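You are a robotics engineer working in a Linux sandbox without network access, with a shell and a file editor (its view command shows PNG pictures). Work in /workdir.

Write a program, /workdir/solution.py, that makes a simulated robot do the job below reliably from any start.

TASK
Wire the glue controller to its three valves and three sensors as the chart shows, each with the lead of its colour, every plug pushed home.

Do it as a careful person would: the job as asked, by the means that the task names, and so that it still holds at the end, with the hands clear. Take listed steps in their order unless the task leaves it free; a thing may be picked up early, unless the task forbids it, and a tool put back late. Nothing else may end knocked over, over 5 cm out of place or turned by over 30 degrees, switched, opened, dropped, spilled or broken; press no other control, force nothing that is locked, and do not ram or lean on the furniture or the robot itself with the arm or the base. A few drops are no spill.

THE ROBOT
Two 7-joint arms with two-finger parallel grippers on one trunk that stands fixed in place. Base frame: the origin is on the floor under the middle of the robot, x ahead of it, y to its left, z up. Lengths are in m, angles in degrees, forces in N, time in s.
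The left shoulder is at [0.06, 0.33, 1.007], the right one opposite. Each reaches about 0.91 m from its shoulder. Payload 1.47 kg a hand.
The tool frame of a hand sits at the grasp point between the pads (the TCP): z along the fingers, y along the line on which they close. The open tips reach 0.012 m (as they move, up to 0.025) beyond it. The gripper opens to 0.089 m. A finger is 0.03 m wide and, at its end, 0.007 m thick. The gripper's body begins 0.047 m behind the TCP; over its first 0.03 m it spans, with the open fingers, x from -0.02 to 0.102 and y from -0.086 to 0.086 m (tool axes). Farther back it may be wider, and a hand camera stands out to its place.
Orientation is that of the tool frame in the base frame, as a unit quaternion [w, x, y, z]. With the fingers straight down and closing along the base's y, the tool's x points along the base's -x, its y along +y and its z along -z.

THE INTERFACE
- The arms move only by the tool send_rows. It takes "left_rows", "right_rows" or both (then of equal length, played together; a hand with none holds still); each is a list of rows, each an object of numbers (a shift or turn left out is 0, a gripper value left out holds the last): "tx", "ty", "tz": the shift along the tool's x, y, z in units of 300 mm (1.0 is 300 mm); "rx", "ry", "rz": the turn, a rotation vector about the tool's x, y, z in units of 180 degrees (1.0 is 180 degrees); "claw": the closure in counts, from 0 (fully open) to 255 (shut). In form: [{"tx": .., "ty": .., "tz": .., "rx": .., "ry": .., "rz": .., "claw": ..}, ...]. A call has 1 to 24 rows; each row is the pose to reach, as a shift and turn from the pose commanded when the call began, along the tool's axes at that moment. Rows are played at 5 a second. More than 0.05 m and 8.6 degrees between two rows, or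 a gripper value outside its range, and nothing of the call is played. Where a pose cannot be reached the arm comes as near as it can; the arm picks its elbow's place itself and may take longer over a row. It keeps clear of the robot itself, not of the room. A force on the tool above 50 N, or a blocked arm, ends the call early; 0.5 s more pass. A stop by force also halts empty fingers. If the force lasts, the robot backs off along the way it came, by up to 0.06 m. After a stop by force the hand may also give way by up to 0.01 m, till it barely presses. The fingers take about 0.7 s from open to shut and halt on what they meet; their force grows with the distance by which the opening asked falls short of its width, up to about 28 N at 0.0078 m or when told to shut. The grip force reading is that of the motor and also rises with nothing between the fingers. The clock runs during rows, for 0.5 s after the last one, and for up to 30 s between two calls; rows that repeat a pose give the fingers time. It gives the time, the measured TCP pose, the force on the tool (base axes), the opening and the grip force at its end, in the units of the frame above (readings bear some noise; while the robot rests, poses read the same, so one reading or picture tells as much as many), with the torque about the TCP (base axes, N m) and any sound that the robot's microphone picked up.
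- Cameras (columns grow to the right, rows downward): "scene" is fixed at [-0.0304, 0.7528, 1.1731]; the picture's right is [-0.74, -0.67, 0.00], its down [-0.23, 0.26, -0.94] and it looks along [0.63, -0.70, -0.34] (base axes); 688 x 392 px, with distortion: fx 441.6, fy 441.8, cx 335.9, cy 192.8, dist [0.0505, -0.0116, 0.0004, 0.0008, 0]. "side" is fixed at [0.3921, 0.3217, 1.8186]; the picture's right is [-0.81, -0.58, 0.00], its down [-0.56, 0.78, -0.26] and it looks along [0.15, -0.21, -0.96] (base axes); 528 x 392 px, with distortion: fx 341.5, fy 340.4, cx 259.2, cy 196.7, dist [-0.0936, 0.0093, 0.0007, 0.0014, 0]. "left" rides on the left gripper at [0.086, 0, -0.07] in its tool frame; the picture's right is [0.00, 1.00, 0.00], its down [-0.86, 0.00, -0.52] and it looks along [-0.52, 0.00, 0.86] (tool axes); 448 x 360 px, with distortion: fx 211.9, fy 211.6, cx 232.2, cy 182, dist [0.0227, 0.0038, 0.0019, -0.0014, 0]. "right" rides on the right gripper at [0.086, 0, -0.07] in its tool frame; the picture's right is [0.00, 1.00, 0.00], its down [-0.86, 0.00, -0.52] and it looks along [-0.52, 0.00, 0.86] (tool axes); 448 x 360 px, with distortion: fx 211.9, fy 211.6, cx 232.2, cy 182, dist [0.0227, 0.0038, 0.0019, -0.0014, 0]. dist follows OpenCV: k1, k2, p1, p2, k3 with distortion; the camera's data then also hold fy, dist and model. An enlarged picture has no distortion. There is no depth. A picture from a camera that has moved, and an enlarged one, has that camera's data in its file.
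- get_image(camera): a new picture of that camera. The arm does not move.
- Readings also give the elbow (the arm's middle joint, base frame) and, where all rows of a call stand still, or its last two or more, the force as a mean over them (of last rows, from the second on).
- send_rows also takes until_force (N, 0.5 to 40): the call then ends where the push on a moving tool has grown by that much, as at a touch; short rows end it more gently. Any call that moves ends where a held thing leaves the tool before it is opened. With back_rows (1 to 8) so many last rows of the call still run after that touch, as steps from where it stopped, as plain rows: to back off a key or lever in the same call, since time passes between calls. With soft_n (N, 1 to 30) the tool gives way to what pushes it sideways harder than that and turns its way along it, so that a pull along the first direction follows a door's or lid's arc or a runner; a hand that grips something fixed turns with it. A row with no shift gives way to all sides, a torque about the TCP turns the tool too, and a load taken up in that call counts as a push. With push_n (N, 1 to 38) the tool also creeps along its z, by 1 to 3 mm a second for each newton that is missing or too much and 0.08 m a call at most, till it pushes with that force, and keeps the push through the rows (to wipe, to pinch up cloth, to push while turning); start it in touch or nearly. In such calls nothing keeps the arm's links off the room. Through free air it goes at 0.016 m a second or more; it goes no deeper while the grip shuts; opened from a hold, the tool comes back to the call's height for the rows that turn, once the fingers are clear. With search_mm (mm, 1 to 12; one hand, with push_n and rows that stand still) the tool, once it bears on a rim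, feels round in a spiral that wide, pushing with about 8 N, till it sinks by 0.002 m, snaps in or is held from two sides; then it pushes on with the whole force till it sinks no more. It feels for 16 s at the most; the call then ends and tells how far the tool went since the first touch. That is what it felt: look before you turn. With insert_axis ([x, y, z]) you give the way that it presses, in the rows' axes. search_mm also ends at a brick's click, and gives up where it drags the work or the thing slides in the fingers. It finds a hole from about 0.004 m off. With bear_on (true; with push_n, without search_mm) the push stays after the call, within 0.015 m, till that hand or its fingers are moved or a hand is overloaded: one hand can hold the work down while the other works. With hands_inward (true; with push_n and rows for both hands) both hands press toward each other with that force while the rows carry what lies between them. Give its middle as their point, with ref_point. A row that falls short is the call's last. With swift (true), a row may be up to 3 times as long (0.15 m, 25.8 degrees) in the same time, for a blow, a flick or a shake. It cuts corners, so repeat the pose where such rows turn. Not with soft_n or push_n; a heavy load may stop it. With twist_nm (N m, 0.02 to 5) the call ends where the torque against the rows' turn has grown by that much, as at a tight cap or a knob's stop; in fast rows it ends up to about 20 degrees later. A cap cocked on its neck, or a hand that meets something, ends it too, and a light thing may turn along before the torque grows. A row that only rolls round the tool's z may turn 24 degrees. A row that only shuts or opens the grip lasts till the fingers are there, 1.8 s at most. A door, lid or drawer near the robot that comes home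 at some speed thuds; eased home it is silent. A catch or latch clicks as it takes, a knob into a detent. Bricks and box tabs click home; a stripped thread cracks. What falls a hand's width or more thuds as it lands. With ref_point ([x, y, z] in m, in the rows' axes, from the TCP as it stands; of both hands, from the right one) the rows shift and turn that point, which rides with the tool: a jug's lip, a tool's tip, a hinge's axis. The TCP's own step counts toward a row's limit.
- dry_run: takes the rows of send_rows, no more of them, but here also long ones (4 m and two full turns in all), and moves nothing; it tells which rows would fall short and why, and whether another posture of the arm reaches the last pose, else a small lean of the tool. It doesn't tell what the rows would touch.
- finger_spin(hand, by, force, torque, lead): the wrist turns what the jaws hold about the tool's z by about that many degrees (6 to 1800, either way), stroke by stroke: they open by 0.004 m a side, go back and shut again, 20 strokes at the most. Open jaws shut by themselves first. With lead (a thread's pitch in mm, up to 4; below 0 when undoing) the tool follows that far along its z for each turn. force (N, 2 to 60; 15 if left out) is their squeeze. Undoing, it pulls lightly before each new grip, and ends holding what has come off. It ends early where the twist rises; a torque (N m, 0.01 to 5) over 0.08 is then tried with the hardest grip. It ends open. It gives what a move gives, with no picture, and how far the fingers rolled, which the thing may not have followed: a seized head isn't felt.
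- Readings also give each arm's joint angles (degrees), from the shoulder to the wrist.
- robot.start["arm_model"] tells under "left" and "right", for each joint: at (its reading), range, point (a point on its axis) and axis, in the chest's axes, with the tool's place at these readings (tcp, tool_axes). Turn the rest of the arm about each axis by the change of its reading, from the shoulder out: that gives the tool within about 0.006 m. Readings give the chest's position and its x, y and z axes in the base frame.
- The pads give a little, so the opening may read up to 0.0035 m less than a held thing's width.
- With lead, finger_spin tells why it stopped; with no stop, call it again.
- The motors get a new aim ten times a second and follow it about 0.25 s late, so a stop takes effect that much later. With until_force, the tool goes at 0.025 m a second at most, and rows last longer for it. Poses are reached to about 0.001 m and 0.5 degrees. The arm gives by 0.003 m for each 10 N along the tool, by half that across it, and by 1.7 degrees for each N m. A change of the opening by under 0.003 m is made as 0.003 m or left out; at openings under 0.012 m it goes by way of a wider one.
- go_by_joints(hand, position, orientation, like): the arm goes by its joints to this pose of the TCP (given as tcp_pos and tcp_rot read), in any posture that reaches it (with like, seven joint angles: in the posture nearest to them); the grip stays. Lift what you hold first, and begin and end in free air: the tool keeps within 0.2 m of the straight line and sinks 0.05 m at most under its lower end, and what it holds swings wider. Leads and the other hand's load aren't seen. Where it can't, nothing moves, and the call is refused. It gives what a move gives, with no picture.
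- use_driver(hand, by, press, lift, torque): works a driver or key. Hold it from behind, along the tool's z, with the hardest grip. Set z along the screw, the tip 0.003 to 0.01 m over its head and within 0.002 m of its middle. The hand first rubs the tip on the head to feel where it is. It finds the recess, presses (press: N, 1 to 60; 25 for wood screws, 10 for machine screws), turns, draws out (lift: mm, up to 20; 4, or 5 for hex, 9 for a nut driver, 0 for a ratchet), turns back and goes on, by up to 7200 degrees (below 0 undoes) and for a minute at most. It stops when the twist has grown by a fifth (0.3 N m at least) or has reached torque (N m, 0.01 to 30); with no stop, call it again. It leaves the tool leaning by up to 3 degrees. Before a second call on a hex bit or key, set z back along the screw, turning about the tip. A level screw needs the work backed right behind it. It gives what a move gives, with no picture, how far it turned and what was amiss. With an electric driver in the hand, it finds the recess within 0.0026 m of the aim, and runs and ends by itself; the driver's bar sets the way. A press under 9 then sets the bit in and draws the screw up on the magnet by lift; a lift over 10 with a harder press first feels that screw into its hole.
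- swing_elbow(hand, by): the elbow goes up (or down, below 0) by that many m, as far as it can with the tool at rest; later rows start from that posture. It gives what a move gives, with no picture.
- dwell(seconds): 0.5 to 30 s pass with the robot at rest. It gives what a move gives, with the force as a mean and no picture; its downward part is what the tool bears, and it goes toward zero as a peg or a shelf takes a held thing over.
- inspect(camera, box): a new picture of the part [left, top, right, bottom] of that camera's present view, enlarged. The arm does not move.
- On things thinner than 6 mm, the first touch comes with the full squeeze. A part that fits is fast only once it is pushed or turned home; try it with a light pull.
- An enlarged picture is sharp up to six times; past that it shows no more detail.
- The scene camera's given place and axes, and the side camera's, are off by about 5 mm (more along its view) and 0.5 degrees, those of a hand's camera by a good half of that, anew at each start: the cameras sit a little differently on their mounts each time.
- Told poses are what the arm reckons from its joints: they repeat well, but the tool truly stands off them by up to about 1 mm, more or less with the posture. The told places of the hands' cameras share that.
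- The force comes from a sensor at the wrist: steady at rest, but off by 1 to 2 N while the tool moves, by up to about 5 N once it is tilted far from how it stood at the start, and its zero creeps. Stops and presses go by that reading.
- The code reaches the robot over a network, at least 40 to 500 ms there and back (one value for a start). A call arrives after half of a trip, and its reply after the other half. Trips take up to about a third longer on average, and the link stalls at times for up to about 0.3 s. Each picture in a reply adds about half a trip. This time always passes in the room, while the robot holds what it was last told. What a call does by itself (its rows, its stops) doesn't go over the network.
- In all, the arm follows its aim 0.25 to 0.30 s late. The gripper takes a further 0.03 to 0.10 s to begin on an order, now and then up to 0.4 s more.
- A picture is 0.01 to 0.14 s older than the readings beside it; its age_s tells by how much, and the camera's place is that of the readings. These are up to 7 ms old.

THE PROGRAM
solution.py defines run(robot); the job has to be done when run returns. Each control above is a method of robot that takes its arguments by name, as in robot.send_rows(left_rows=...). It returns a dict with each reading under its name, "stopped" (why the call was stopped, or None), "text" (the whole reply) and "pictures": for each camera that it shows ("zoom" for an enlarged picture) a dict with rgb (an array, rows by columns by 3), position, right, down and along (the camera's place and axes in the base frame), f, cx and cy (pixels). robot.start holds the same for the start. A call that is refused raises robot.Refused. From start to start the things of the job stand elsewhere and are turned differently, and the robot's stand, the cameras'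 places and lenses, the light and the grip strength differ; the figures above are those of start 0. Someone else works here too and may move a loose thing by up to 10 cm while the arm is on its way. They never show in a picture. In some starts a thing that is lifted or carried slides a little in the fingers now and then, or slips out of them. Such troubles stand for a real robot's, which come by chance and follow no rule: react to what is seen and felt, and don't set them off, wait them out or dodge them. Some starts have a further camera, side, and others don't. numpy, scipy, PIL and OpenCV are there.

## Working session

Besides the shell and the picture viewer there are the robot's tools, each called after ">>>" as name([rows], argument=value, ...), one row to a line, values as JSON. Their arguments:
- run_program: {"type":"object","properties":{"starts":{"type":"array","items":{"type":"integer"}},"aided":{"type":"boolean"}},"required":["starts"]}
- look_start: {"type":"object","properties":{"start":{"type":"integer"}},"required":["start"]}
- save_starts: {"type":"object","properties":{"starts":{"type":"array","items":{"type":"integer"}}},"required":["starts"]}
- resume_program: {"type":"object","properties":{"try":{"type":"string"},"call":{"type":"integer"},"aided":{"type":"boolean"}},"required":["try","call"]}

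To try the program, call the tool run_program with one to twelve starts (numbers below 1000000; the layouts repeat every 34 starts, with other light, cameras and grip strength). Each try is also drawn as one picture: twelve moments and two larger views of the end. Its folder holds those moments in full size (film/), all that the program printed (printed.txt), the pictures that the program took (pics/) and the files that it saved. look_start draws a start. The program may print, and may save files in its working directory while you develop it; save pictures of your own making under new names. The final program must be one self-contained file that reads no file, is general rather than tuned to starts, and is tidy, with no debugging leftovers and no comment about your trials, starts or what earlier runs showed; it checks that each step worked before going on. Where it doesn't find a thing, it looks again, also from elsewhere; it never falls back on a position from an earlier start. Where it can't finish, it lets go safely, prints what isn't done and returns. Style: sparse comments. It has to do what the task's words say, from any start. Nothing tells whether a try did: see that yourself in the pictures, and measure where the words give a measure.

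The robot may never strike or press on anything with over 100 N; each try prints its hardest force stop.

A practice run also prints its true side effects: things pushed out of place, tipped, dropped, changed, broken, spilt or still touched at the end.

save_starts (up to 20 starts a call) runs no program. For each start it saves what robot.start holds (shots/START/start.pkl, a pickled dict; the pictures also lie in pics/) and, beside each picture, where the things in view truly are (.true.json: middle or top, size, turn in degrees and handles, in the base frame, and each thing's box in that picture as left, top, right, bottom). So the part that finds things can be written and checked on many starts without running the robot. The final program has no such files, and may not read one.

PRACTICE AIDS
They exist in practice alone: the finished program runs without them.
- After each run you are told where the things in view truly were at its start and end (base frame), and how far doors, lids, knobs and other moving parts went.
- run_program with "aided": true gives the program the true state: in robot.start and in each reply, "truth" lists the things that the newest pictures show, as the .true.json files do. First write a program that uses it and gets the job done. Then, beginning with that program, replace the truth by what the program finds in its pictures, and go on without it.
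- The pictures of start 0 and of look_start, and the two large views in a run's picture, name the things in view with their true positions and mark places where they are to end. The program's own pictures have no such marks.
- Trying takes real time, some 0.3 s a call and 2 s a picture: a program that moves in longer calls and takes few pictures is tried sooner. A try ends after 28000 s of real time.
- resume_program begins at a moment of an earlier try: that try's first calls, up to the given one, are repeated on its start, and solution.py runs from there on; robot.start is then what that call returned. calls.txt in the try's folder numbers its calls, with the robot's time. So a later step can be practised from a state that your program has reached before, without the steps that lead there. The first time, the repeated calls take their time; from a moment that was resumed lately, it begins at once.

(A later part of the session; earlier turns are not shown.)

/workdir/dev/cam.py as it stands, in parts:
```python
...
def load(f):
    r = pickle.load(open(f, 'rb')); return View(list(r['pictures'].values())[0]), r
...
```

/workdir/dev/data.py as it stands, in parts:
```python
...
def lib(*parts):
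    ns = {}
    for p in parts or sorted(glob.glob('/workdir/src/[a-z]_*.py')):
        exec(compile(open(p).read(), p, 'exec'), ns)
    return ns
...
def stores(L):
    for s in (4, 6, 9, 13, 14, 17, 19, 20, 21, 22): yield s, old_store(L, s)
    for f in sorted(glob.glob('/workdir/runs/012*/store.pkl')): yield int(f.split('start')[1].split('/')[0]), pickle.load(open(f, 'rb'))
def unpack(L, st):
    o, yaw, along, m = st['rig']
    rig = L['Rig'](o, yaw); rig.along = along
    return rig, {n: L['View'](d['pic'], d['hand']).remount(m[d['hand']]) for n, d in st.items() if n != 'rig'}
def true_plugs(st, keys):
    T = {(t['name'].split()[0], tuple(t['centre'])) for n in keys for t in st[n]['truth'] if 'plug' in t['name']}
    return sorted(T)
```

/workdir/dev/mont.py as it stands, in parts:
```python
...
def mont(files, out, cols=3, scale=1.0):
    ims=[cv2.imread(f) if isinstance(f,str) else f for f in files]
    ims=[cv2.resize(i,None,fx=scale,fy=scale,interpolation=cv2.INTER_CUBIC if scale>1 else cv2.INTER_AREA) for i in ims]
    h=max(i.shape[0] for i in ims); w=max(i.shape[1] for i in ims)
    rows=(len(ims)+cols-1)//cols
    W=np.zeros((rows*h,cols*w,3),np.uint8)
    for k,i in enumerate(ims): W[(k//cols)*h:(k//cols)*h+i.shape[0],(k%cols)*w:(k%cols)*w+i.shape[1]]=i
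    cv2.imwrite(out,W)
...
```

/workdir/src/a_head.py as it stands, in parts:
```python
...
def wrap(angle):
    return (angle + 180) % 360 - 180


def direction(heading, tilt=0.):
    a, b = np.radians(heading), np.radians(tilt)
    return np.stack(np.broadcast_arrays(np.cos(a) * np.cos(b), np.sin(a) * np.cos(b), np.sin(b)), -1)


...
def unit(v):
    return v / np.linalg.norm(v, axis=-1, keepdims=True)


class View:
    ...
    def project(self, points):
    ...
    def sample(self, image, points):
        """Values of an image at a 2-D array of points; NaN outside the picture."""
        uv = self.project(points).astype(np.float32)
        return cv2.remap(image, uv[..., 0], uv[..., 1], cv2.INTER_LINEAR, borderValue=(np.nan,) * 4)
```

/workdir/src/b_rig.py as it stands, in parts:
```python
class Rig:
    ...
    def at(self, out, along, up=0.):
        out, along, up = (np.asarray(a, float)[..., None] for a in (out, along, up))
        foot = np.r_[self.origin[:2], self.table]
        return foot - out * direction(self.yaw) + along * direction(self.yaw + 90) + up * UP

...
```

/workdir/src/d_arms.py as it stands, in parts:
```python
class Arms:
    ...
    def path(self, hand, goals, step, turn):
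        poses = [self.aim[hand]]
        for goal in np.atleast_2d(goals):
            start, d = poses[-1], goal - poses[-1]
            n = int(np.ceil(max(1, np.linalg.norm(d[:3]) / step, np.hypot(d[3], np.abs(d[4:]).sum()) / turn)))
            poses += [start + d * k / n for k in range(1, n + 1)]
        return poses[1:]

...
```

View /tmp/m.png

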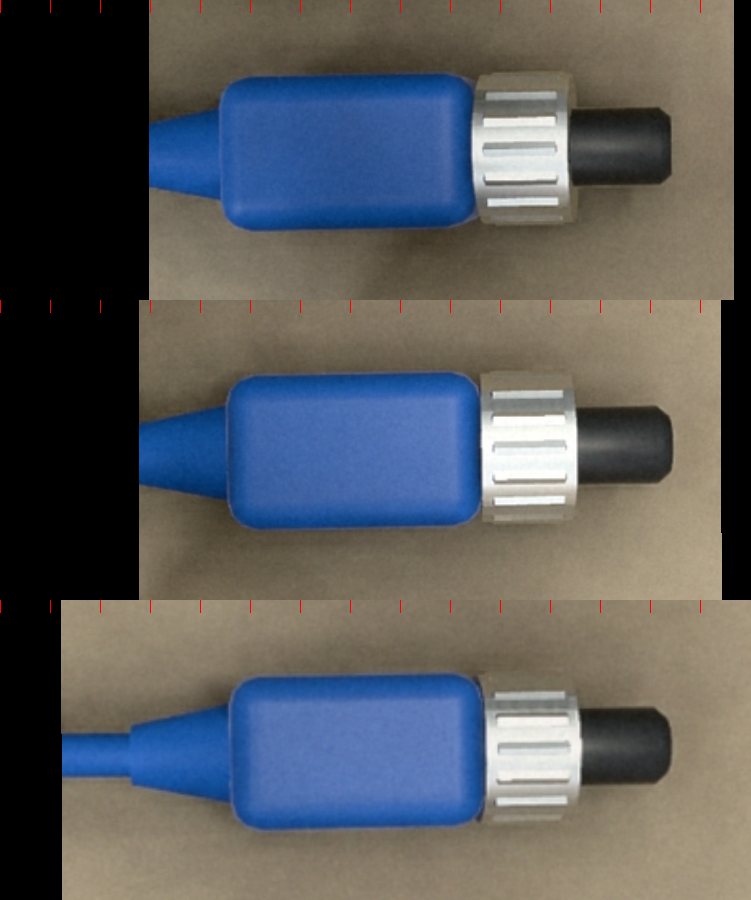

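```bash
cd /workdir; cat > src/c_plugs.py <<'E'
def ramp(x, low, high):
    return np.clip((x - low) / (high - low), 0, 1).astype(np.float32)


def table_tint(views, rig):
    out, along = np.mgrid[.03:.27:.005, -.45:.45:.005]
    pixels = np.concatenate([view.sample(view.rgb, rig.at(out, along)).reshape(-1, 3) for view in views])
    return np.median(pixels[pixels.min(1) > 40], 0)


def classify(view, tint, table):
    """Gives the view soft masks of the six lead colours, and of bare metal."""
    log = np.log((view.rgb + 8) / (tint + 8))
    red_green = cv2.GaussianBlur(log[..., 0] - log[..., 1], (0, 0), .7)
    yellow_blue = cv2.GaussianBlur(log[..., :2].mean(2) - log[..., 2], (0, 0), .7)
    light = log.mean(2)
    masks = {'red': ramp(red_green, .2, .55), 'yellow': ramp(yellow_blue - np.abs(red_green), .2, .55),
             'blue': ramp(-yellow_blue, .4, .8), 'green': ramp(-red_green - .6 * np.abs(yellow_blue), .15, .42)}
    plain = 1 - np.max(list(masks.values()), 0)
    bare = np.where((plain > .7) & (light > -.75), light, 0)
    size = int(.025 * view.focal[0] / (view.position[2] - table)) * 2 + 1
    light -= cv2.medianBlur(np.uint8(np.clip(bare * 100 + 128, 0, 255)), min(size, 151)) / 100 - 1.28
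    masks['white'] = ramp(light, .14, .34) * plain
    masks['black'] = ramp(-light, .45, 1.05) * ramp(plain, 0, .5)
    view.masks, view.metal = masks, ramp(light, -.25, .3) * plain
    return view


def probes(gap):
    """Points in and around a plug's outline, in mm: along, across, toward the camera, body side or not,
    then the weights of the colour, black and metal masks."""
    rows = []

    def edge(s, t, up, normal, channel, weight, square=0):
        for side in (1, -1) if t else (1,):
            for sign in (1, -1):
                shift = -sign * gap * np.array(normal)
                rows.append([s + shift[0], side * (t + shift[1]), up, square, *np.eye(3)[channel] * weight * sign])

    for s in (-13, -8, -3, 2):
        edge(s, 7.5, 0, (0, 1), 0, .030, 1)
    for s in (-25, -22):
        edge(s, 8.4 + .2 * s, 0, (0, 1), 0, .030)
    edge(-16.4, 6.4, 0, (-.7, .7), 0, .030, 1)
    for s in (21, 23, 25):
        edge(s, 3.9, 0, (0, 1), 1, .035)
    for t in (0, 1.5):
        edge(27, t, 0, (1, 0), 1, .030)
    rows += [[s, t, 7.5, 0, .02, 0, 0] for s in (-11, -4, 3) for t in (-3, 3)]
    rows += [[s, t, 7, 0, 0, -.03, .025] for s in (11.5, 13.5) for t in (-2, 0, 2)]
    return np.array(rows)


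def plug_score(view, colour, poses, points):
    """How well plugs at poses [x, y, z, heading, tilt] fit the view: about 1 for a true one."""
    axis = direction(poses[:, 3], poses[:, 4])
    across = unit(np.cross(axis, view.position - poses[:, :3]))
    toward = np.cross(across, axis)
    lean = np.abs(across[:, 2:])
    t = points[:, 1] + np.sign(points[:, 1]) * points[:, 3] * 5 * (lean + np.sqrt(1 - lean ** 2) - 1)
    where = poses[:, None, :3] + 1e-3 * (points[:, :1] * axis[:, None] + t[..., None] * across[:, None]
                                         + points[:, 2:3] * toward[:, None])
    image = np.dstack([view.masks[colour], view.masks['black'], view.metal])
    return (np.nan_to_num(view.sample(image, where)) * points[:, 4:]).sum((1, 2))


def climb(score, start, spread, rounds=10, count=120):
    """Cross-entropy search for the highest score near start."""
    random, mean, root = np.random.default_rng(0), np.array(start, float), np.diag(spread)
    for _ in range(rounds):
        tries = mean + random.standard_normal((count, len(root))) @ root
        tries[0] = mean
        best = tries[np.argsort(-score(tries))[:count // 6]]
        _, size, axes = np.linalg.svd(np.r_[(best - mean) * np.sqrt(.8 / len(best)), root * .3], full_matrices=False)
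        mean, root = best.mean(0), size[:, None] * axes
    return mean, float(score(mean[None])[0])


def find_plugs(view, colour, rig, lift=0.):
    """Plugs of a colour lying in front of the rig, as (score, pose)."""
    out, along = np.mgrid[.0:.36:.0015, -.62:.62:.0015]
    grid = rig.at(out, along, .0075 + lift)
    solid = cv2.GaussianBlur(np.nan_to_num(view.sample(view.masks[colour], grid)), (0, 0), 3)
    peaks = np.argwhere((solid >= cv2.dilate(solid, np.ones((9, 9), np.uint8))) & (solid > .6))
    wide, found, taken = probes(2.), [], []
    heading, shift, side = (a.ravel() for a in np.mgrid[0:360:10., -.004:.0131:.003, -.002:.0021:.002])
    for j, i in sorted(peaks, key=lambda p: -solid[tuple(p)]):
        if any(abs(j - b) + abs(i - a) < 6 for b, a in taken):
            continue
        taken.append((j, i))
        centres = grid[j, i] + shift[:, None] * direction(heading) + side[:, None] * direction(heading + 90)
        poses = np.c_[centres, heading, 0 * heading]
        scores = plug_score(view, colour, poses, wide)
        if scores.max() > .5:
            pose, score = climb(lambda p: plug_score(view, colour, p, wide), poses[scores.argmax()],
                                [.0015, .0015, 0, 5, 0], 4, 60)
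            found.append((score, pose))
    return found


def distinct(found, apart=.012):
    kept = []
    for score, pose in sorted(found, key=lambda f: -f[0]):
        if all(np.linalg.norm(pose[:2] - p[:2]) > apart for _, p in kept):
            kept.append((score, pose))
    return kept


E
cat > /tmp/t.py <<'E'
import sys,time; sys.path.insert(0,'dev')
from data import *; import cv2
L=lib('src/a_head.py','src/b_rig.py','src/c_plugs.py'); np.set_printoptions(suppress=True,linewidth=200,precision=2)
for s,st in stores(L):
    rig,V=unpack(L,st); t0=time.time()
    keys='ml0 ml1 mr0 mr1'.split()
    for h in 'lr':
        vs=[V['m%s%d'%(h,k)] for k in (0,1)]; tint=L['table_tint'](vs,rig)
        for v in vs: L['classify'](v,tint,rig.table)
    T=true_plugs(st,keys); out=[]
    for c in L['CHART']:
        F=L['distinct']([f for k in keys for f in L['find_plugs'](V[k],c,rig)])
        o=[]
        for sc,p in F:
            d=min([np.linalg.norm(np.array(q[:2])-p[:2]) for cc,q in T if cc==c] or [0])
            o.append('%.2f'%sc+('(%d)'%(d*1e3) if d>.004 else ''))
        out.append(c[:3]+' '+' '.join(o))
    print(s,' | '.join(out),'t %.1f'%(time.time()-t0))
E
python3 /tmp/t.py
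```

```text
4 red 0.97 0.95 | yel 0.76 0.73 | blu 0.95 0.91 | gre 0.95 0.94 | whi 0.96 0.91 | bla 0.84 0.78 t 0.8
6 red 0.95 0.94 | yel 0.88 0.87 | blu 0.95 0.90 | gre 0.97 0.94 | whi 0.90 0.88 | bla 0.80 0.78 t 0.8
9 red 0.97 0.94 | yel 0.93 0.92 | blu 0.96 0.94 | gre 0.98 0.97 | whi 0.97 0.96 | bla  t 0.7
13 red 0.97 0.96 | yel 0.90 0.77 | blu 0.92 0.90 | gre 0.94 0.93 | whi 0.96 0.95 | bla 0.75 0.57 t 0.8
14 red 0.97 0.96 | yel 0.88 0.84 | blu 0.92 0.91 | gre 0.94 0.89 | whi 0.93 0.83 | bla 0.79 0.71 t 0.9
17 red 0.96 0.96 | yel 0.89 0.86 | blu 0.97 0.96 | gre 0.97 0.97 | whi 0.94 0.90 | bla  t 0.7
19 red 0.92 0.92 | yel 0.86 0.86 | blu 0.91 0.90 | gre 0.95 0.94 | whi 0.95 0.92 | bla  t 0.8
20 red 0.93 0.92 | yel 0.72 0.68 | blu 0.93 0.89 | gre 0.94 0.92 | whi 0.92 0.83 | bla 0.66 t 0.8
21 red 0.88 0.86 | yel 0.78(4) 0.71 | blu 0.95 0.92 | gre 0.91 0.89 | whi 0.79 | bla 0.75 t 0.6
22 red 0.98 0.98 | yel 0.90 0.85 | blu 0.98 0.97 | gre 0.97 0.95 | whi 0.95 0.83 | bla  t 0.7
0 red 0.95 0.94 | yel 0.88 0.87 | blu 0.98 0.94 | gre 0.98 0.97 | whi 0.97 0.96 0.68(12) 0.56(433) | bla  t 0.9
1 red 0.94 0.93 | yel 0.89 0.86 | blu 0.92 0.92 | gre 0.92 0.91 | whi 0.96 0.92 | bla  t 1.2
2 red 0.94 0.93 | yel 0.92 0.83 | blu 0.92 0.91 | gre 0.98 0.98 | whi 0.96 0.90 0.56(386) | bla  t 0.8
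3 red 0.99 0.99 | yel 0.89 0.88 | blu 0.93 0.93 | gre 0.94 0.92 | whi 0.97 0.94 0.57(354) | bla  t 1.0
```

```bash
cd /workdir; cat > /tmp/t3.py <<'E'
import sys,time; sys.path.insert(0,'dev')
from data import *; import cv2; from mont import mont
L=lib('src/a_head.py','src/b_rig.py','src/c_plugs.py'); np.set_printoptions(suppress=True,linewidth=200,precision=2)
ims=[]
for s,st in stores(L):
    if s not in (9,21,0): continue
    rig,V=unpack(L,st); h='r' if s==21 else 'l'
    vs=[V['m%s%d'%(h,k)] for k in (0,1)]; tint=L['table_tint'](vs,rig)
    v=vs[0 if s==21 else 1]; L['classify'](v,tint,rig.table)
    ims+=[v.rgb[...,::-1].astype(np.uint8), (np.dstack([v.masks['blue'],v.masks['white'],v.masks['black']])*255).astype(np.uint8),(np.dstack([v.metal]*3)*255).astype(np.uint8)]
mont(ims,'/tmp/m.png',3,1.0)
E
python3 /tmp/t3.py
```

```text
(no output)
```

View /tmp/m.png

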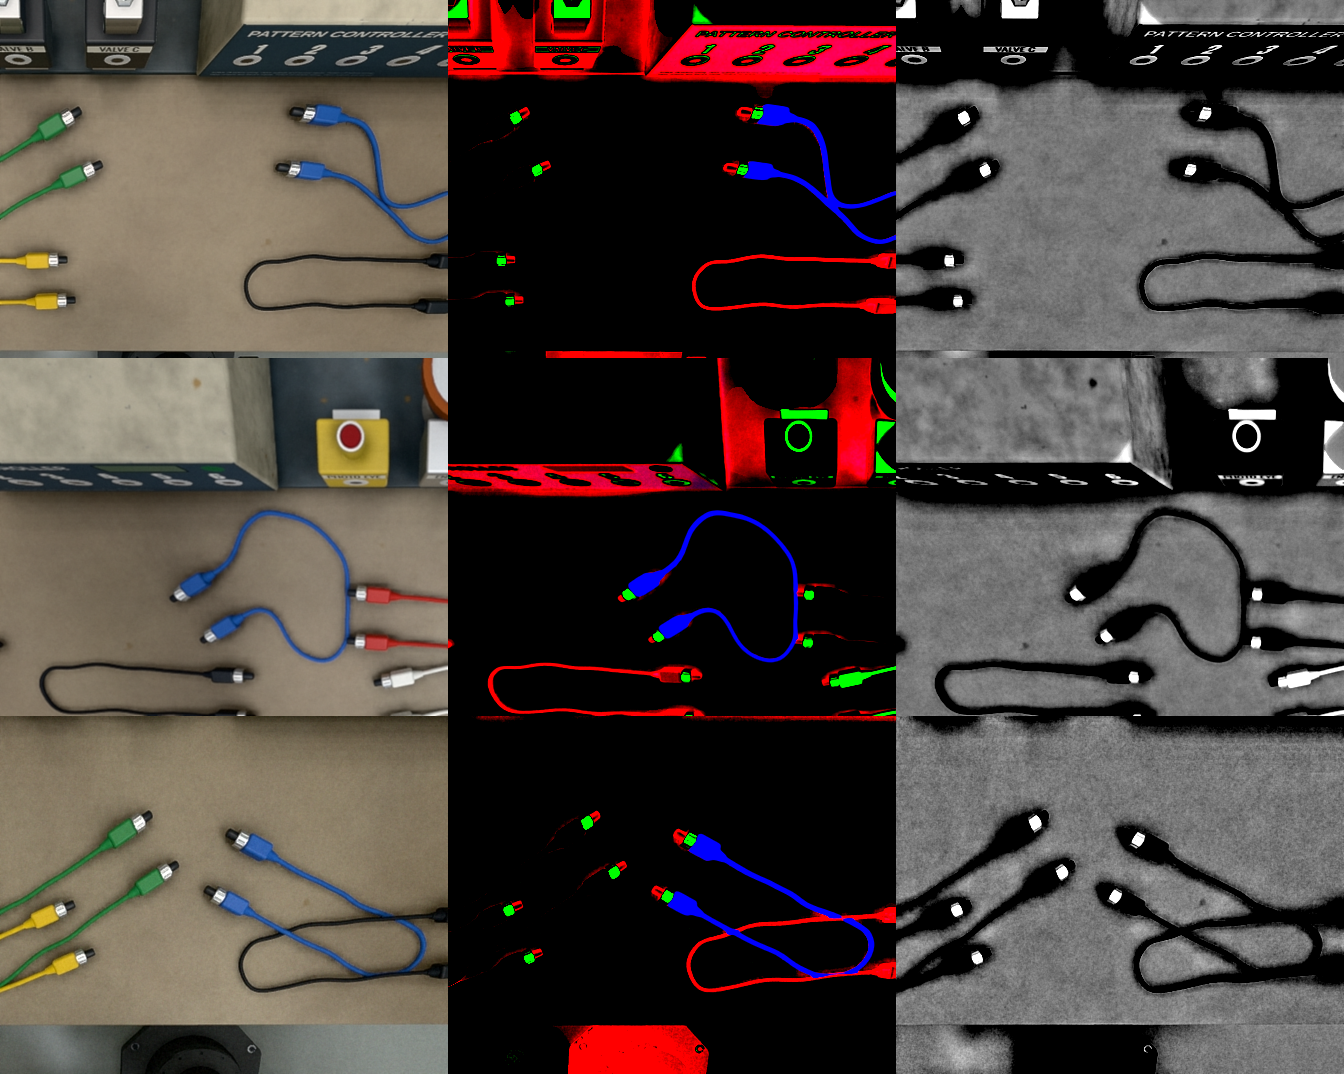

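```bash
cd /workdir; python3 - <<'E'
s=open('src/c_plugs.py').read()
s=s.replace("masks['black'] = ramp(-light, .45, 1.05) * ramp(plain, 0, .5)","masks['black'] = ramp(-light - np.clip(yellow_blue, -.3, .1), .5, .95) * ramp(plain, 0, .5)")
open('src/c_plugs.py','w').write(s)
E
python3 /tmp/t.py; sed -i "s/h='r' if s==21 else 'l'/h='r'/; s/v=vs\[0 if s==21 else 1\]/v=vs[0]/; s/(9,21,0)/(9,20,0)/" /tmp/t3.py; python3 /tmp/t3.py
```

```text
4 red 0.99 0.94 | yel 0.84 0.78 | blu 0.99 0.97 | gre 0.99 0.99 | whi 0.97 0.94 | bla 0.90 0.85 t 0.7
6 red 0.99 0.99 | yel 0.95 0.94 | blu 0.98 0.95 | gre 0.99 0.99 | whi 0.97 0.94 0.55(331) | bla 0.93 0.91 t 1.1
9 red 0.99 0.97 | yel 0.95 0.95 | blu 0.98 0.97 | gre 0.99 0.99 | whi 0.99 0.98 | bla 0.94 0.91 t 0.7
13 red 0.99 0.99 | yel 0.96 0.85 | blu 0.96 0.95 | gre 0.98 0.98 | whi 0.99 0.97 | bla 0.92 0.91 t 0.9
14 red 0.99 0.99 | yel 0.95 0.91 | blu 0.95 0.93 | gre 0.96 0.91 | whi 0.98 0.89 0.51(361) | bla 0.94 0.94 t 0.9
17 red 0.99 0.96 | yel 0.92 0.91 | blu 0.98 0.97 | gre 0.98 0.98 | whi 0.98 0.95 | bla 0.92 t 0.8
19 red 0.99 0.98 | yel 0.93 0.93 | blu 0.96 0.95 | gre 0.99 0.98 | whi 0.99 0.97 | bla 0.88 t 0.9
20 red 0.94 0.93 | yel 0.76 0.72 | blu 0.97 0.93 | gre 0.97 0.96 | whi 0.93 0.85 | bla 0.77 t 0.7
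21 red 0.91 0.90 | yel 0.85(4) 0.78 | blu 0.97 0.95 | gre 0.97 0.95 | whi 0.82 | bla 0.93 t 0.6
22 red 0.99 0.98 | yel 0.92 0.87 | blu 0.99 0.99 | gre 0.99 0.98 | whi 0.98 0.86 | bla 0.85 t 0.6
0 red 0.99 0.99 | yel 0.94 0.93 | blu 0.99 0.96 | gre 0.99 0.99 | whi 0.99 0.97 0.68(12) 0.56(433) | bla 0.96 t 0.8
1 red 0.99 0.99 | yel 0.96 0.93 | blu 0.98 0.96 | gre 0.97 0.96 | whi 0.99 0.98 0.57(372) | bla  t 1.3
2 red 0.99 0.99 | yel 0.96 0.89 | blu 0.96 0.95 | gre 0.99 0.99 | whi 0.99 0.95 0.57(387) | bla 0.93 0.88 t 1.2
3 red 0.99 0.99 | yel 0.92 0.92 | blu 0.94 0.94 | gre 0.96 0.95 | whi 0.99 0.95 0.58(354) | bla 0.91 t 1.3
```

View /tmp/m.png

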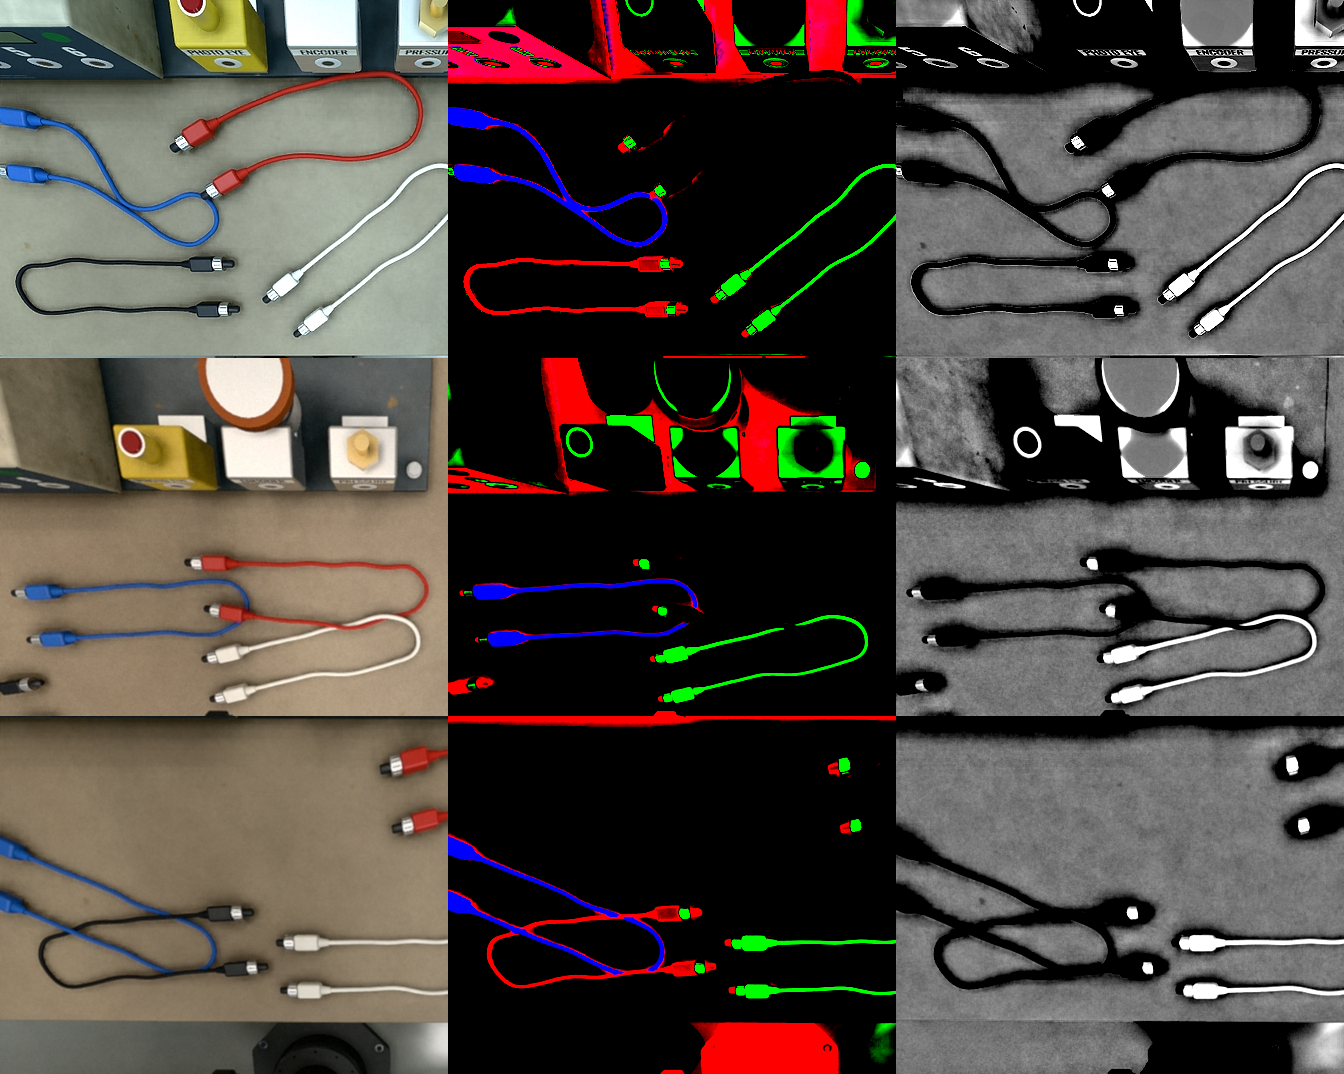

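```bash
cd /workdir; python3 - <<'E'
s=open('src/c_plugs.py').read()
a=s.index('def find_plugs'); 
s=s[:a]+'''def find_plugs(view, colour, rig):
    """Plugs of a colour lying in front of the rig, as (score, pose)."""
    out, along = np.mgrid[.0:.36:.0015, -.62:.62:.0015]
    grid = rig.at(out, along, .0075)
    mask = np.nan_to_num(view.sample(view.masks[colour], grid))
    solid = cv2.GaussianBlur(mask, (0, 0), 3) * (cv2.blur(mask, (31, 31)) < .7)
    heading, shift, side = (a.ravel() for a in np.mgrid[0:360:12., -.003:.0131:.004, -.003:.0031:.003])
    offsets = shift[:, None] * direction(heading) + side[:, None] * direction(heading + 90)
    points, found = probes(2.), []
    for _ in range(80):
        j, i = np.unravel_index(np.argmax(solid), solid.shape)
        if solid[j, i] < .52:
            break
        cv2.circle(solid, (int(i), int(j)), 6, 0, -1)
        poses = np.c_[grid[j, i] + offsets, heading, 0 * heading]
        scores = plug_score(view, colour, poses, points)
        if scores.max() > .45:
            pose, score = climb(lambda p: plug_score(view, colour, p, points), poses[scores.argmax()],
                                [.002, .002, 0, 6, 0], 5, 60)
            found.append((score, pose))
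    return [f for f in found if f[0] > .6]


def distinct(found):
    kept = []
    for score, pose in sorted(found, key=lambda f: -f[0]):
        gaps = [(pose[:3] - p[:3]) @ direction(p[3] + np.array([0, 90])).T / [.03, .012] for _, p in kept]
        if all(np.linalg.norm(gap) > 1 for gap in gaps):
            kept.append((score, pose))
    return kept


'''
open('src/c_plugs.py','w').write(s)
E
python3 /tmp/t.py
```

```text
4 red 0.99 0.94 | yel 0.84 0.78 | blu 0.99 0.96 | gre 0.99 0.99 | whi 0.97 0.94 | bla 0.90 0.87 t 1.4
6 red 0.99 0.99 | yel 0.96 0.94 | blu 0.98 0.95 | gre 0.99 0.99 | whi 0.97 0.94 | bla 0.93 0.93 t 2.0
9 red 0.99 0.97 | yel 0.96 0.95 | blu 0.98 0.97 | gre 0.99 0.99 | whi 0.99 0.98 | bla 0.94 0.92 t 1.4
13 red 0.99 0.99 | yel 0.96 0.85 | blu 0.96 0.94 | gre 0.99 0.98 | whi 0.99 0.98 | bla 0.92 0.92 t 1.8
14 red 0.99 0.99 | yel 0.96 0.91 | blu 0.95 0.94 | gre 0.97 0.91 0.77(113) | whi 0.98 0.90 | bla 0.94 0.94 t 1.7
17 red 0.99 0.97 | yel 0.92 0.91 | blu 0.98 0.97 | gre 0.98 0.98 | whi 0.98 0.95 | bla 0.92 t 1.4
19 red 0.99 0.98 | yel 0.93 0.93 | blu 0.97 0.95 | gre 0.99 0.98 | whi 0.98 0.97 | bla 0.88 0.85 t 1.5
20 red 0.94 0.94 | yel 0.76 0.72 | blu 0.97 0.93 | gre 0.97 0.97 | whi 0.94 0.85 | bla 0.78 t 1.2
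21 red 0.92 0.90 | yel 0.86(4) 0.78 | blu 0.98 0.96 | gre 0.97 0.96 | whi 0.82 | bla 0.94 t 1.1
22 red 0.99 0.99 | yel 0.92 0.87 | blu 0.99 0.99 | gre 0.99 0.98 | whi 0.98 0.87 | bla 0.90 t 1.1
0 red 0.99 0.99 | yel 0.94 0.93 | blu 0.99 0.96 | gre 0.99 0.99 | whi 0.99 0.97 | bla 0.96 0.92 t 1.9
1 red 0.99 0.99 | yel 0.96 0.94 | blu 0.98 0.97 | gre 0.97 0.96 | whi 0.99 0.98 | bla 0.87 t 1.6
2 red 0.99 0.99 | yel 0.96 0.90 | blu 0.96 0.95 | gre 0.99 0.99 | whi 0.99 0.95 | bla 0.94 0.93 t 1.6
3 red 0.99 0.99 | yel 0.93 0.92 | blu 0.94 0.94 | gre 0.96 0.95 | whi 0.99 0.96 | bla 0.94 0.89 t 1.7
```

```bash
cd /workdir; cat > /tmp/t3.py <<'E'
import sys,time; sys.path.insert(0,'dev')
from data import *; import cv2; from mont import mont
L=lib('src/a_head.py','src/b_rig.py','src/c_plugs.py'); np.set_printoptions(suppress=True,linewidth=200,precision=2)
ims=[]
want={1:('r',0,'black'),17:('r',0,'black'),14:('l',1,'green'),22:('r',0,'black')}
for s,st in stores(L):
    if s not in want: continue
    h,k,c=want[s]; rig,V=unpack(L,st)
    vs=[V['m%s%d'%(h,k)] for k in (0,1)]; tint=L['table_tint'](vs,rig)
    v=vs[k]; L['classify'](v,tint,rig.table)
    im=v.rgb[...,::-1].astype(np.uint8).copy()
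    for sc,p in L['find_plugs'](v,c,rig):
        a,b=v.project(np.array([p[:3],p[:3]+.027*L['direction'](p[3])])).astype(int); cv2.arrowedLine(im,tuple(a),tuple(b),(255,0,255),1)
    ims+=[im, (np.dstack([v.masks[c]]*3)*255).astype(np.uint8)]
mont(ims,'/tmp/m.png',4,1.0)
E
python3 /tmp/t3.py
```

```text
(no output)
```

View /tmp/m.png

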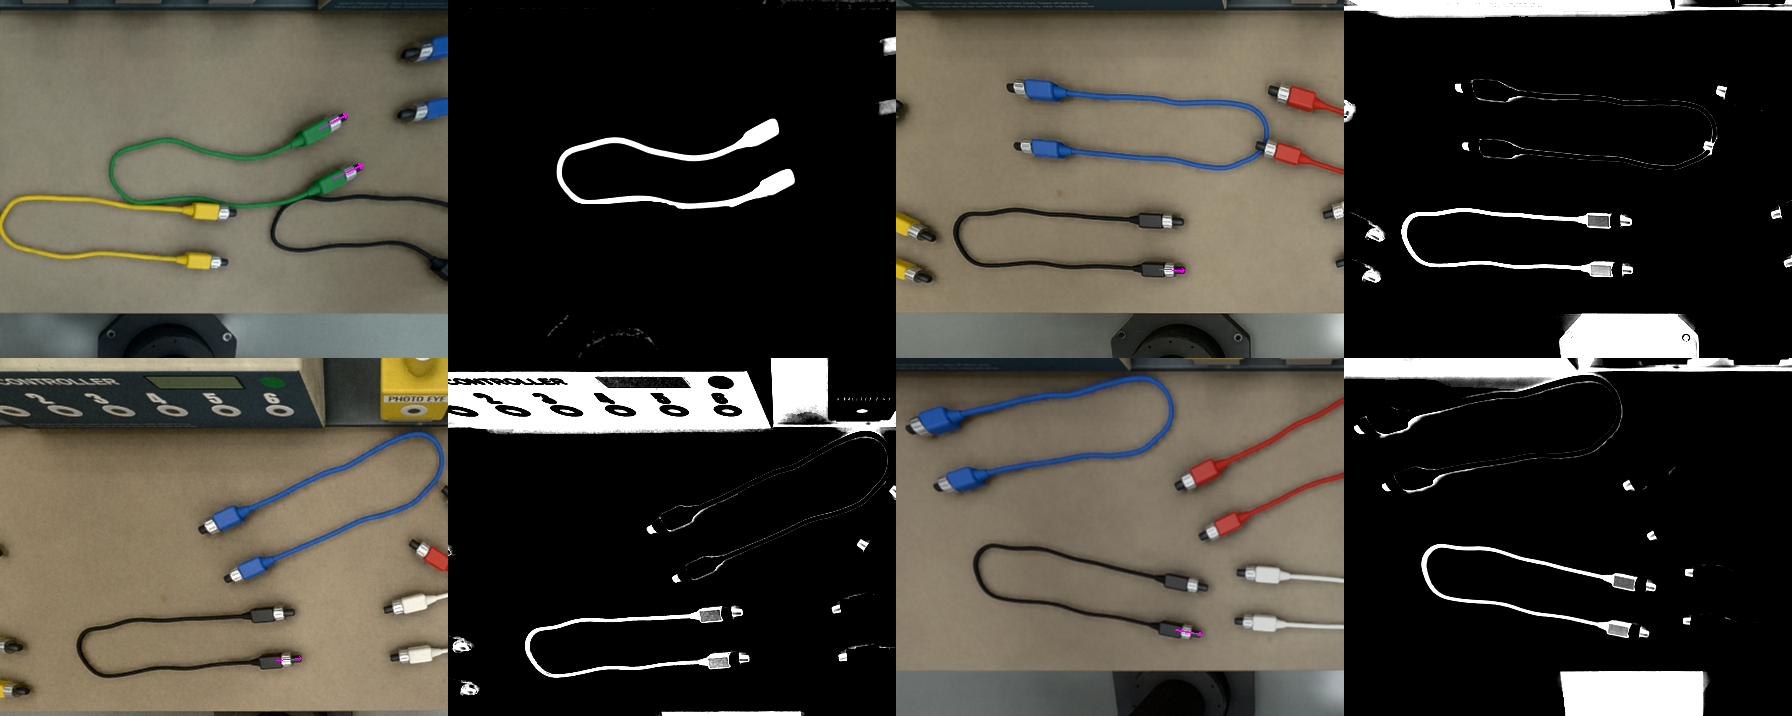

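```bash
cd /workdir; python3 - <<'E'
s=open('src/c_plugs.py').read()
s=s.replace("solid = cv2.GaussianBlur(mask, (0, 0), 3) * (cv2.blur(mask, (31, 31)) < .7)","solid = cv2.GaussianBlur(ramp(mask, 0, .6), (0, 0), 3) - .8 * cv2.blur(mask, (31, 31))")
s=s.replace("if solid[j, i] < .52:","if solid[j, i] < .42:").replace("range(80)","range(50)")
open('src/c_plugs.py','w').write(s)
E
sed -i "s/'(%d)'%(d\*1e3) if/'(%d %s)'%(d*1e3,rig.local(p[:3])) if/" /tmp/t.py; python3 /tmp/t.py
```

```text
4 red 0.99 0.94 | yel 0.84 0.78 | blu 0.99 0.96 | gre 0.99 0.99 | whi 0.97 0.94 | bla 0.91 0.87 t 1.5
6 red 0.99 0.99 | yel 0.96 0.94 | blu 0.98 0.95 | gre 0.99 0.99 | whi 0.97 0.94 | bla 0.93 0.93 t 1.8
9 red 0.99 0.97 | yel 0.96 0.95 | blu 0.98 0.97 | gre 0.99 0.99 | whi 0.99 0.98 | bla 0.94 0.92 t 1.5
13 red 0.99 0.99 | yel 0.96 0.85 | blu 0.96 0.94 | gre 0.99 0.98 | whi 0.99 0.98 | bla 0.92 0.92 t 1.6
14 red 0.99 0.99 | yel 0.96 0.91 | blu 0.96 0.94 | gre 0.96 0.91 0.77(113 [0.03 0.03 0.01]) | whi 0.98 0.90 | bla 0.94 0.94 t 1.6
17 red 0.99 0.98 | yel 0.92 0.91 | blu 0.98 0.97 | gre 0.98 0.98 | whi 0.98 0.95 | bla 0.92 0.87 t 1.5
19 red 0.99 0.98 | yel 0.93 0.93 | blu 0.97 0.95 | gre 0.99 0.98 | whi 0.99 0.97 | bla 0.88 0.85 t 1.4
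20 red 0.94 0.93 | yel 0.76 0.72 | blu 0.97 0.93 | gre 0.97 0.97 | whi 0.94 0.85 | bla 0.78 t 1.2
21 red 0.92 0.90 | yel 0.86(4 [0.21 0.29 0.01]) 0.78 | blu 0.97 0.96 | gre 0.97 0.96 | whi 0.82 | bla 0.94 t 1.3
22 red 0.99 0.99 | yel 0.92 0.87 | blu 0.99 0.99 | gre 0.99 0.98 | whi 0.98 0.87 | bla 0.90 0.86 t 1.2
0 red 0.99 0.99 | yel 0.94 0.93 | blu 0.99 0.97 | gre 0.99 0.99 | whi 0.99 0.97 | bla 0.96 0.92 t 1.7
1 red 0.99 0.99 | yel 0.96 0.94 | blu 0.98 0.97 | gre 0.97 0.96 | whi 0.99 0.98 | bla 0.87 0.87 t 1.6
2 red 0.99 0.99 | yel 0.96 0.90 | blu 0.96 0.95 | gre 0.99 0.99 | whi 0.99 0.95 | bla 0.94 0.93 t 1.6
3 red 0.99 0.99 | yel 0.93 0.92 | blu 0.94 0.94 | gre 0.96 0.95 | whi 0.99 0.96 | bla 0.93 0.89 t 1.6
```

```bash
cd /workdir; python3 - <<'E'
s=open('src/c_plugs.py').read()
a=s.index("    masks = {'red'"); b=s.index("    plain =")
s=s[:a]+'''    strength, hue = np.hypot(red_green, yellow_blue), np.degrees(np.arctan2(yellow_blue, red_green))
    masks = {colour: ramp(strength, low, low + .33) * ramp(np.abs(wrap(hue - middle)), 33, 21)
             for colour, middle, low in (('red', 25, .25), ('yellow', 87, .25), ('green', 180, .18), ('blue', 240, .5))}
'''+s[b:]
open('src/c_plugs.py','w').write(s)
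E
python3 /tmp/t.py | cut -c1-150; cat > /tmp/t4.py <<'E'
import sys; sys.path.insert(0,'dev')
from data import *; import cv2; from mont import mont
L=lib('src/a_head.py','src/b_rig.py','src/c_plugs.py')
st=pickle.load(open('runs/012_start0/store.pkl','rb')); rig,V=unpack(L,st); rig.table=.74; ims=[]
for n,vs in (('cl2',[.37,.29,.21,.135]),('cr2',[-.37,-.29,-.21,-.135]),('cl0',[.21,.135]),('cr0',[-.21,-.135])):
    v=V[n]; im=cv2.resize(v.rgb[:230,:,::-1].astype(np.uint8),None,fx=2,fy=2,interpolation=cv2.INTER_CUBIC)
    for w in vs:
        for u in (.02,0,-.02,-.04):
            for h in (0,.05,.1,.15):
                q=v.project(rig.at(u,w,h))*2+.5; cv2.circle(im,tuple(int(k) for k in q),2,(0,255,0) if u==0 else (0,0,255),-1)
    ims.append(im)
mont(ims,'/tmp/m.png',2,1.0)
E
python3 /tmp/t4.py
```

```text
4 red 0.99 0.94 | yel 0.84 0.77 | blu 0.99 0.97 | gre 0.99 0.99 | whi 0.97 0.94 | bla 0.89 0.87 t 1.3
6 red 0.99 0.99 | yel 0.95 0.92 | blu 0.98 0.95 | gre 0.99 0.99 | whi 0.97 0.94 | bla 0.93 0.93 t 1.5
9 red 0.98 0.96 | yel 0.96 0.94 | blu 0.98 0.97 | gre 0.99 0.99 | whi 0.99 0.98 | bla 0.93 0.92 t 1.4
13 red 0.99 0.99 | yel 0.96 0.82 | blu 0.96 0.94 | gre 0.99 0.98 | whi 0.99 0.98 | bla 0.92 0.92 t 1.4
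14 red 0.99 0.99 | yel 0.95 0.91 | blu 0.96 0.94 | gre 0.97 0.92 | whi 0.98 0.90 | bla 0.94 0.94 t 1.5
17 red 0.99 0.98 | yel 0.92 0.90 | blu 0.98 0.97 | gre 0.98 0.98 | whi 0.98 0.95 | bla 0.92 0.87 t 1.2
19 red 0.99 0.98 | yel 0.93 0.92 | blu 0.97 0.95 | gre 0.99 0.98 | whi 0.99 0.97 | bla 0.88 0.85 t 1.4
20 red 0.94 0.92 | yel 0.73 0.73 | blu 0.97 0.93 | gre 0.97 0.96 | whi 0.93 0.85 | bla 0.75 t 1.2
21 red 0.91 0.90 | yel 0.85(4 [0.21 0.29 0.01]) 0.76 | blu 0.98 0.96 | gre 0.97 0.96 | whi 0.82 | bla 0.94 t 1.2
22 red 0.99 0.99 | yel 0.91 0.86 | blu 0.99 0.99 | gre 0.99 0.98 | whi 0.98 0.87 | bla 0.90 0.86 t 1.2
0 red 0.99 0.99 | yel 0.94 0.92 | blu 0.99 0.97 | gre 0.99 0.99 | whi 0.99 0.97 | bla 0.96 0.92 t 1.5
1 red 0.99 0.99 | yel 0.96 0.93 | blu 0.98 0.97 | gre 0.97 0.96 | whi 0.99 0.98 | bla 0.87 0.87 t 1.4
2 red 0.99 0.99 | yel 0.96 0.89 | blu 0.97 0.95 | gre 0.99 0.99 | whi 0.99 0.95 | bla 0.94 0.93 t 1.4
3 red 0.99 0.99 | yel 0.91 0.91 | blu 0.94 0.94 | gre 0.96 0.94 | whi 0.99 0.96 | bla 0.93 0.89 t 1.5
```

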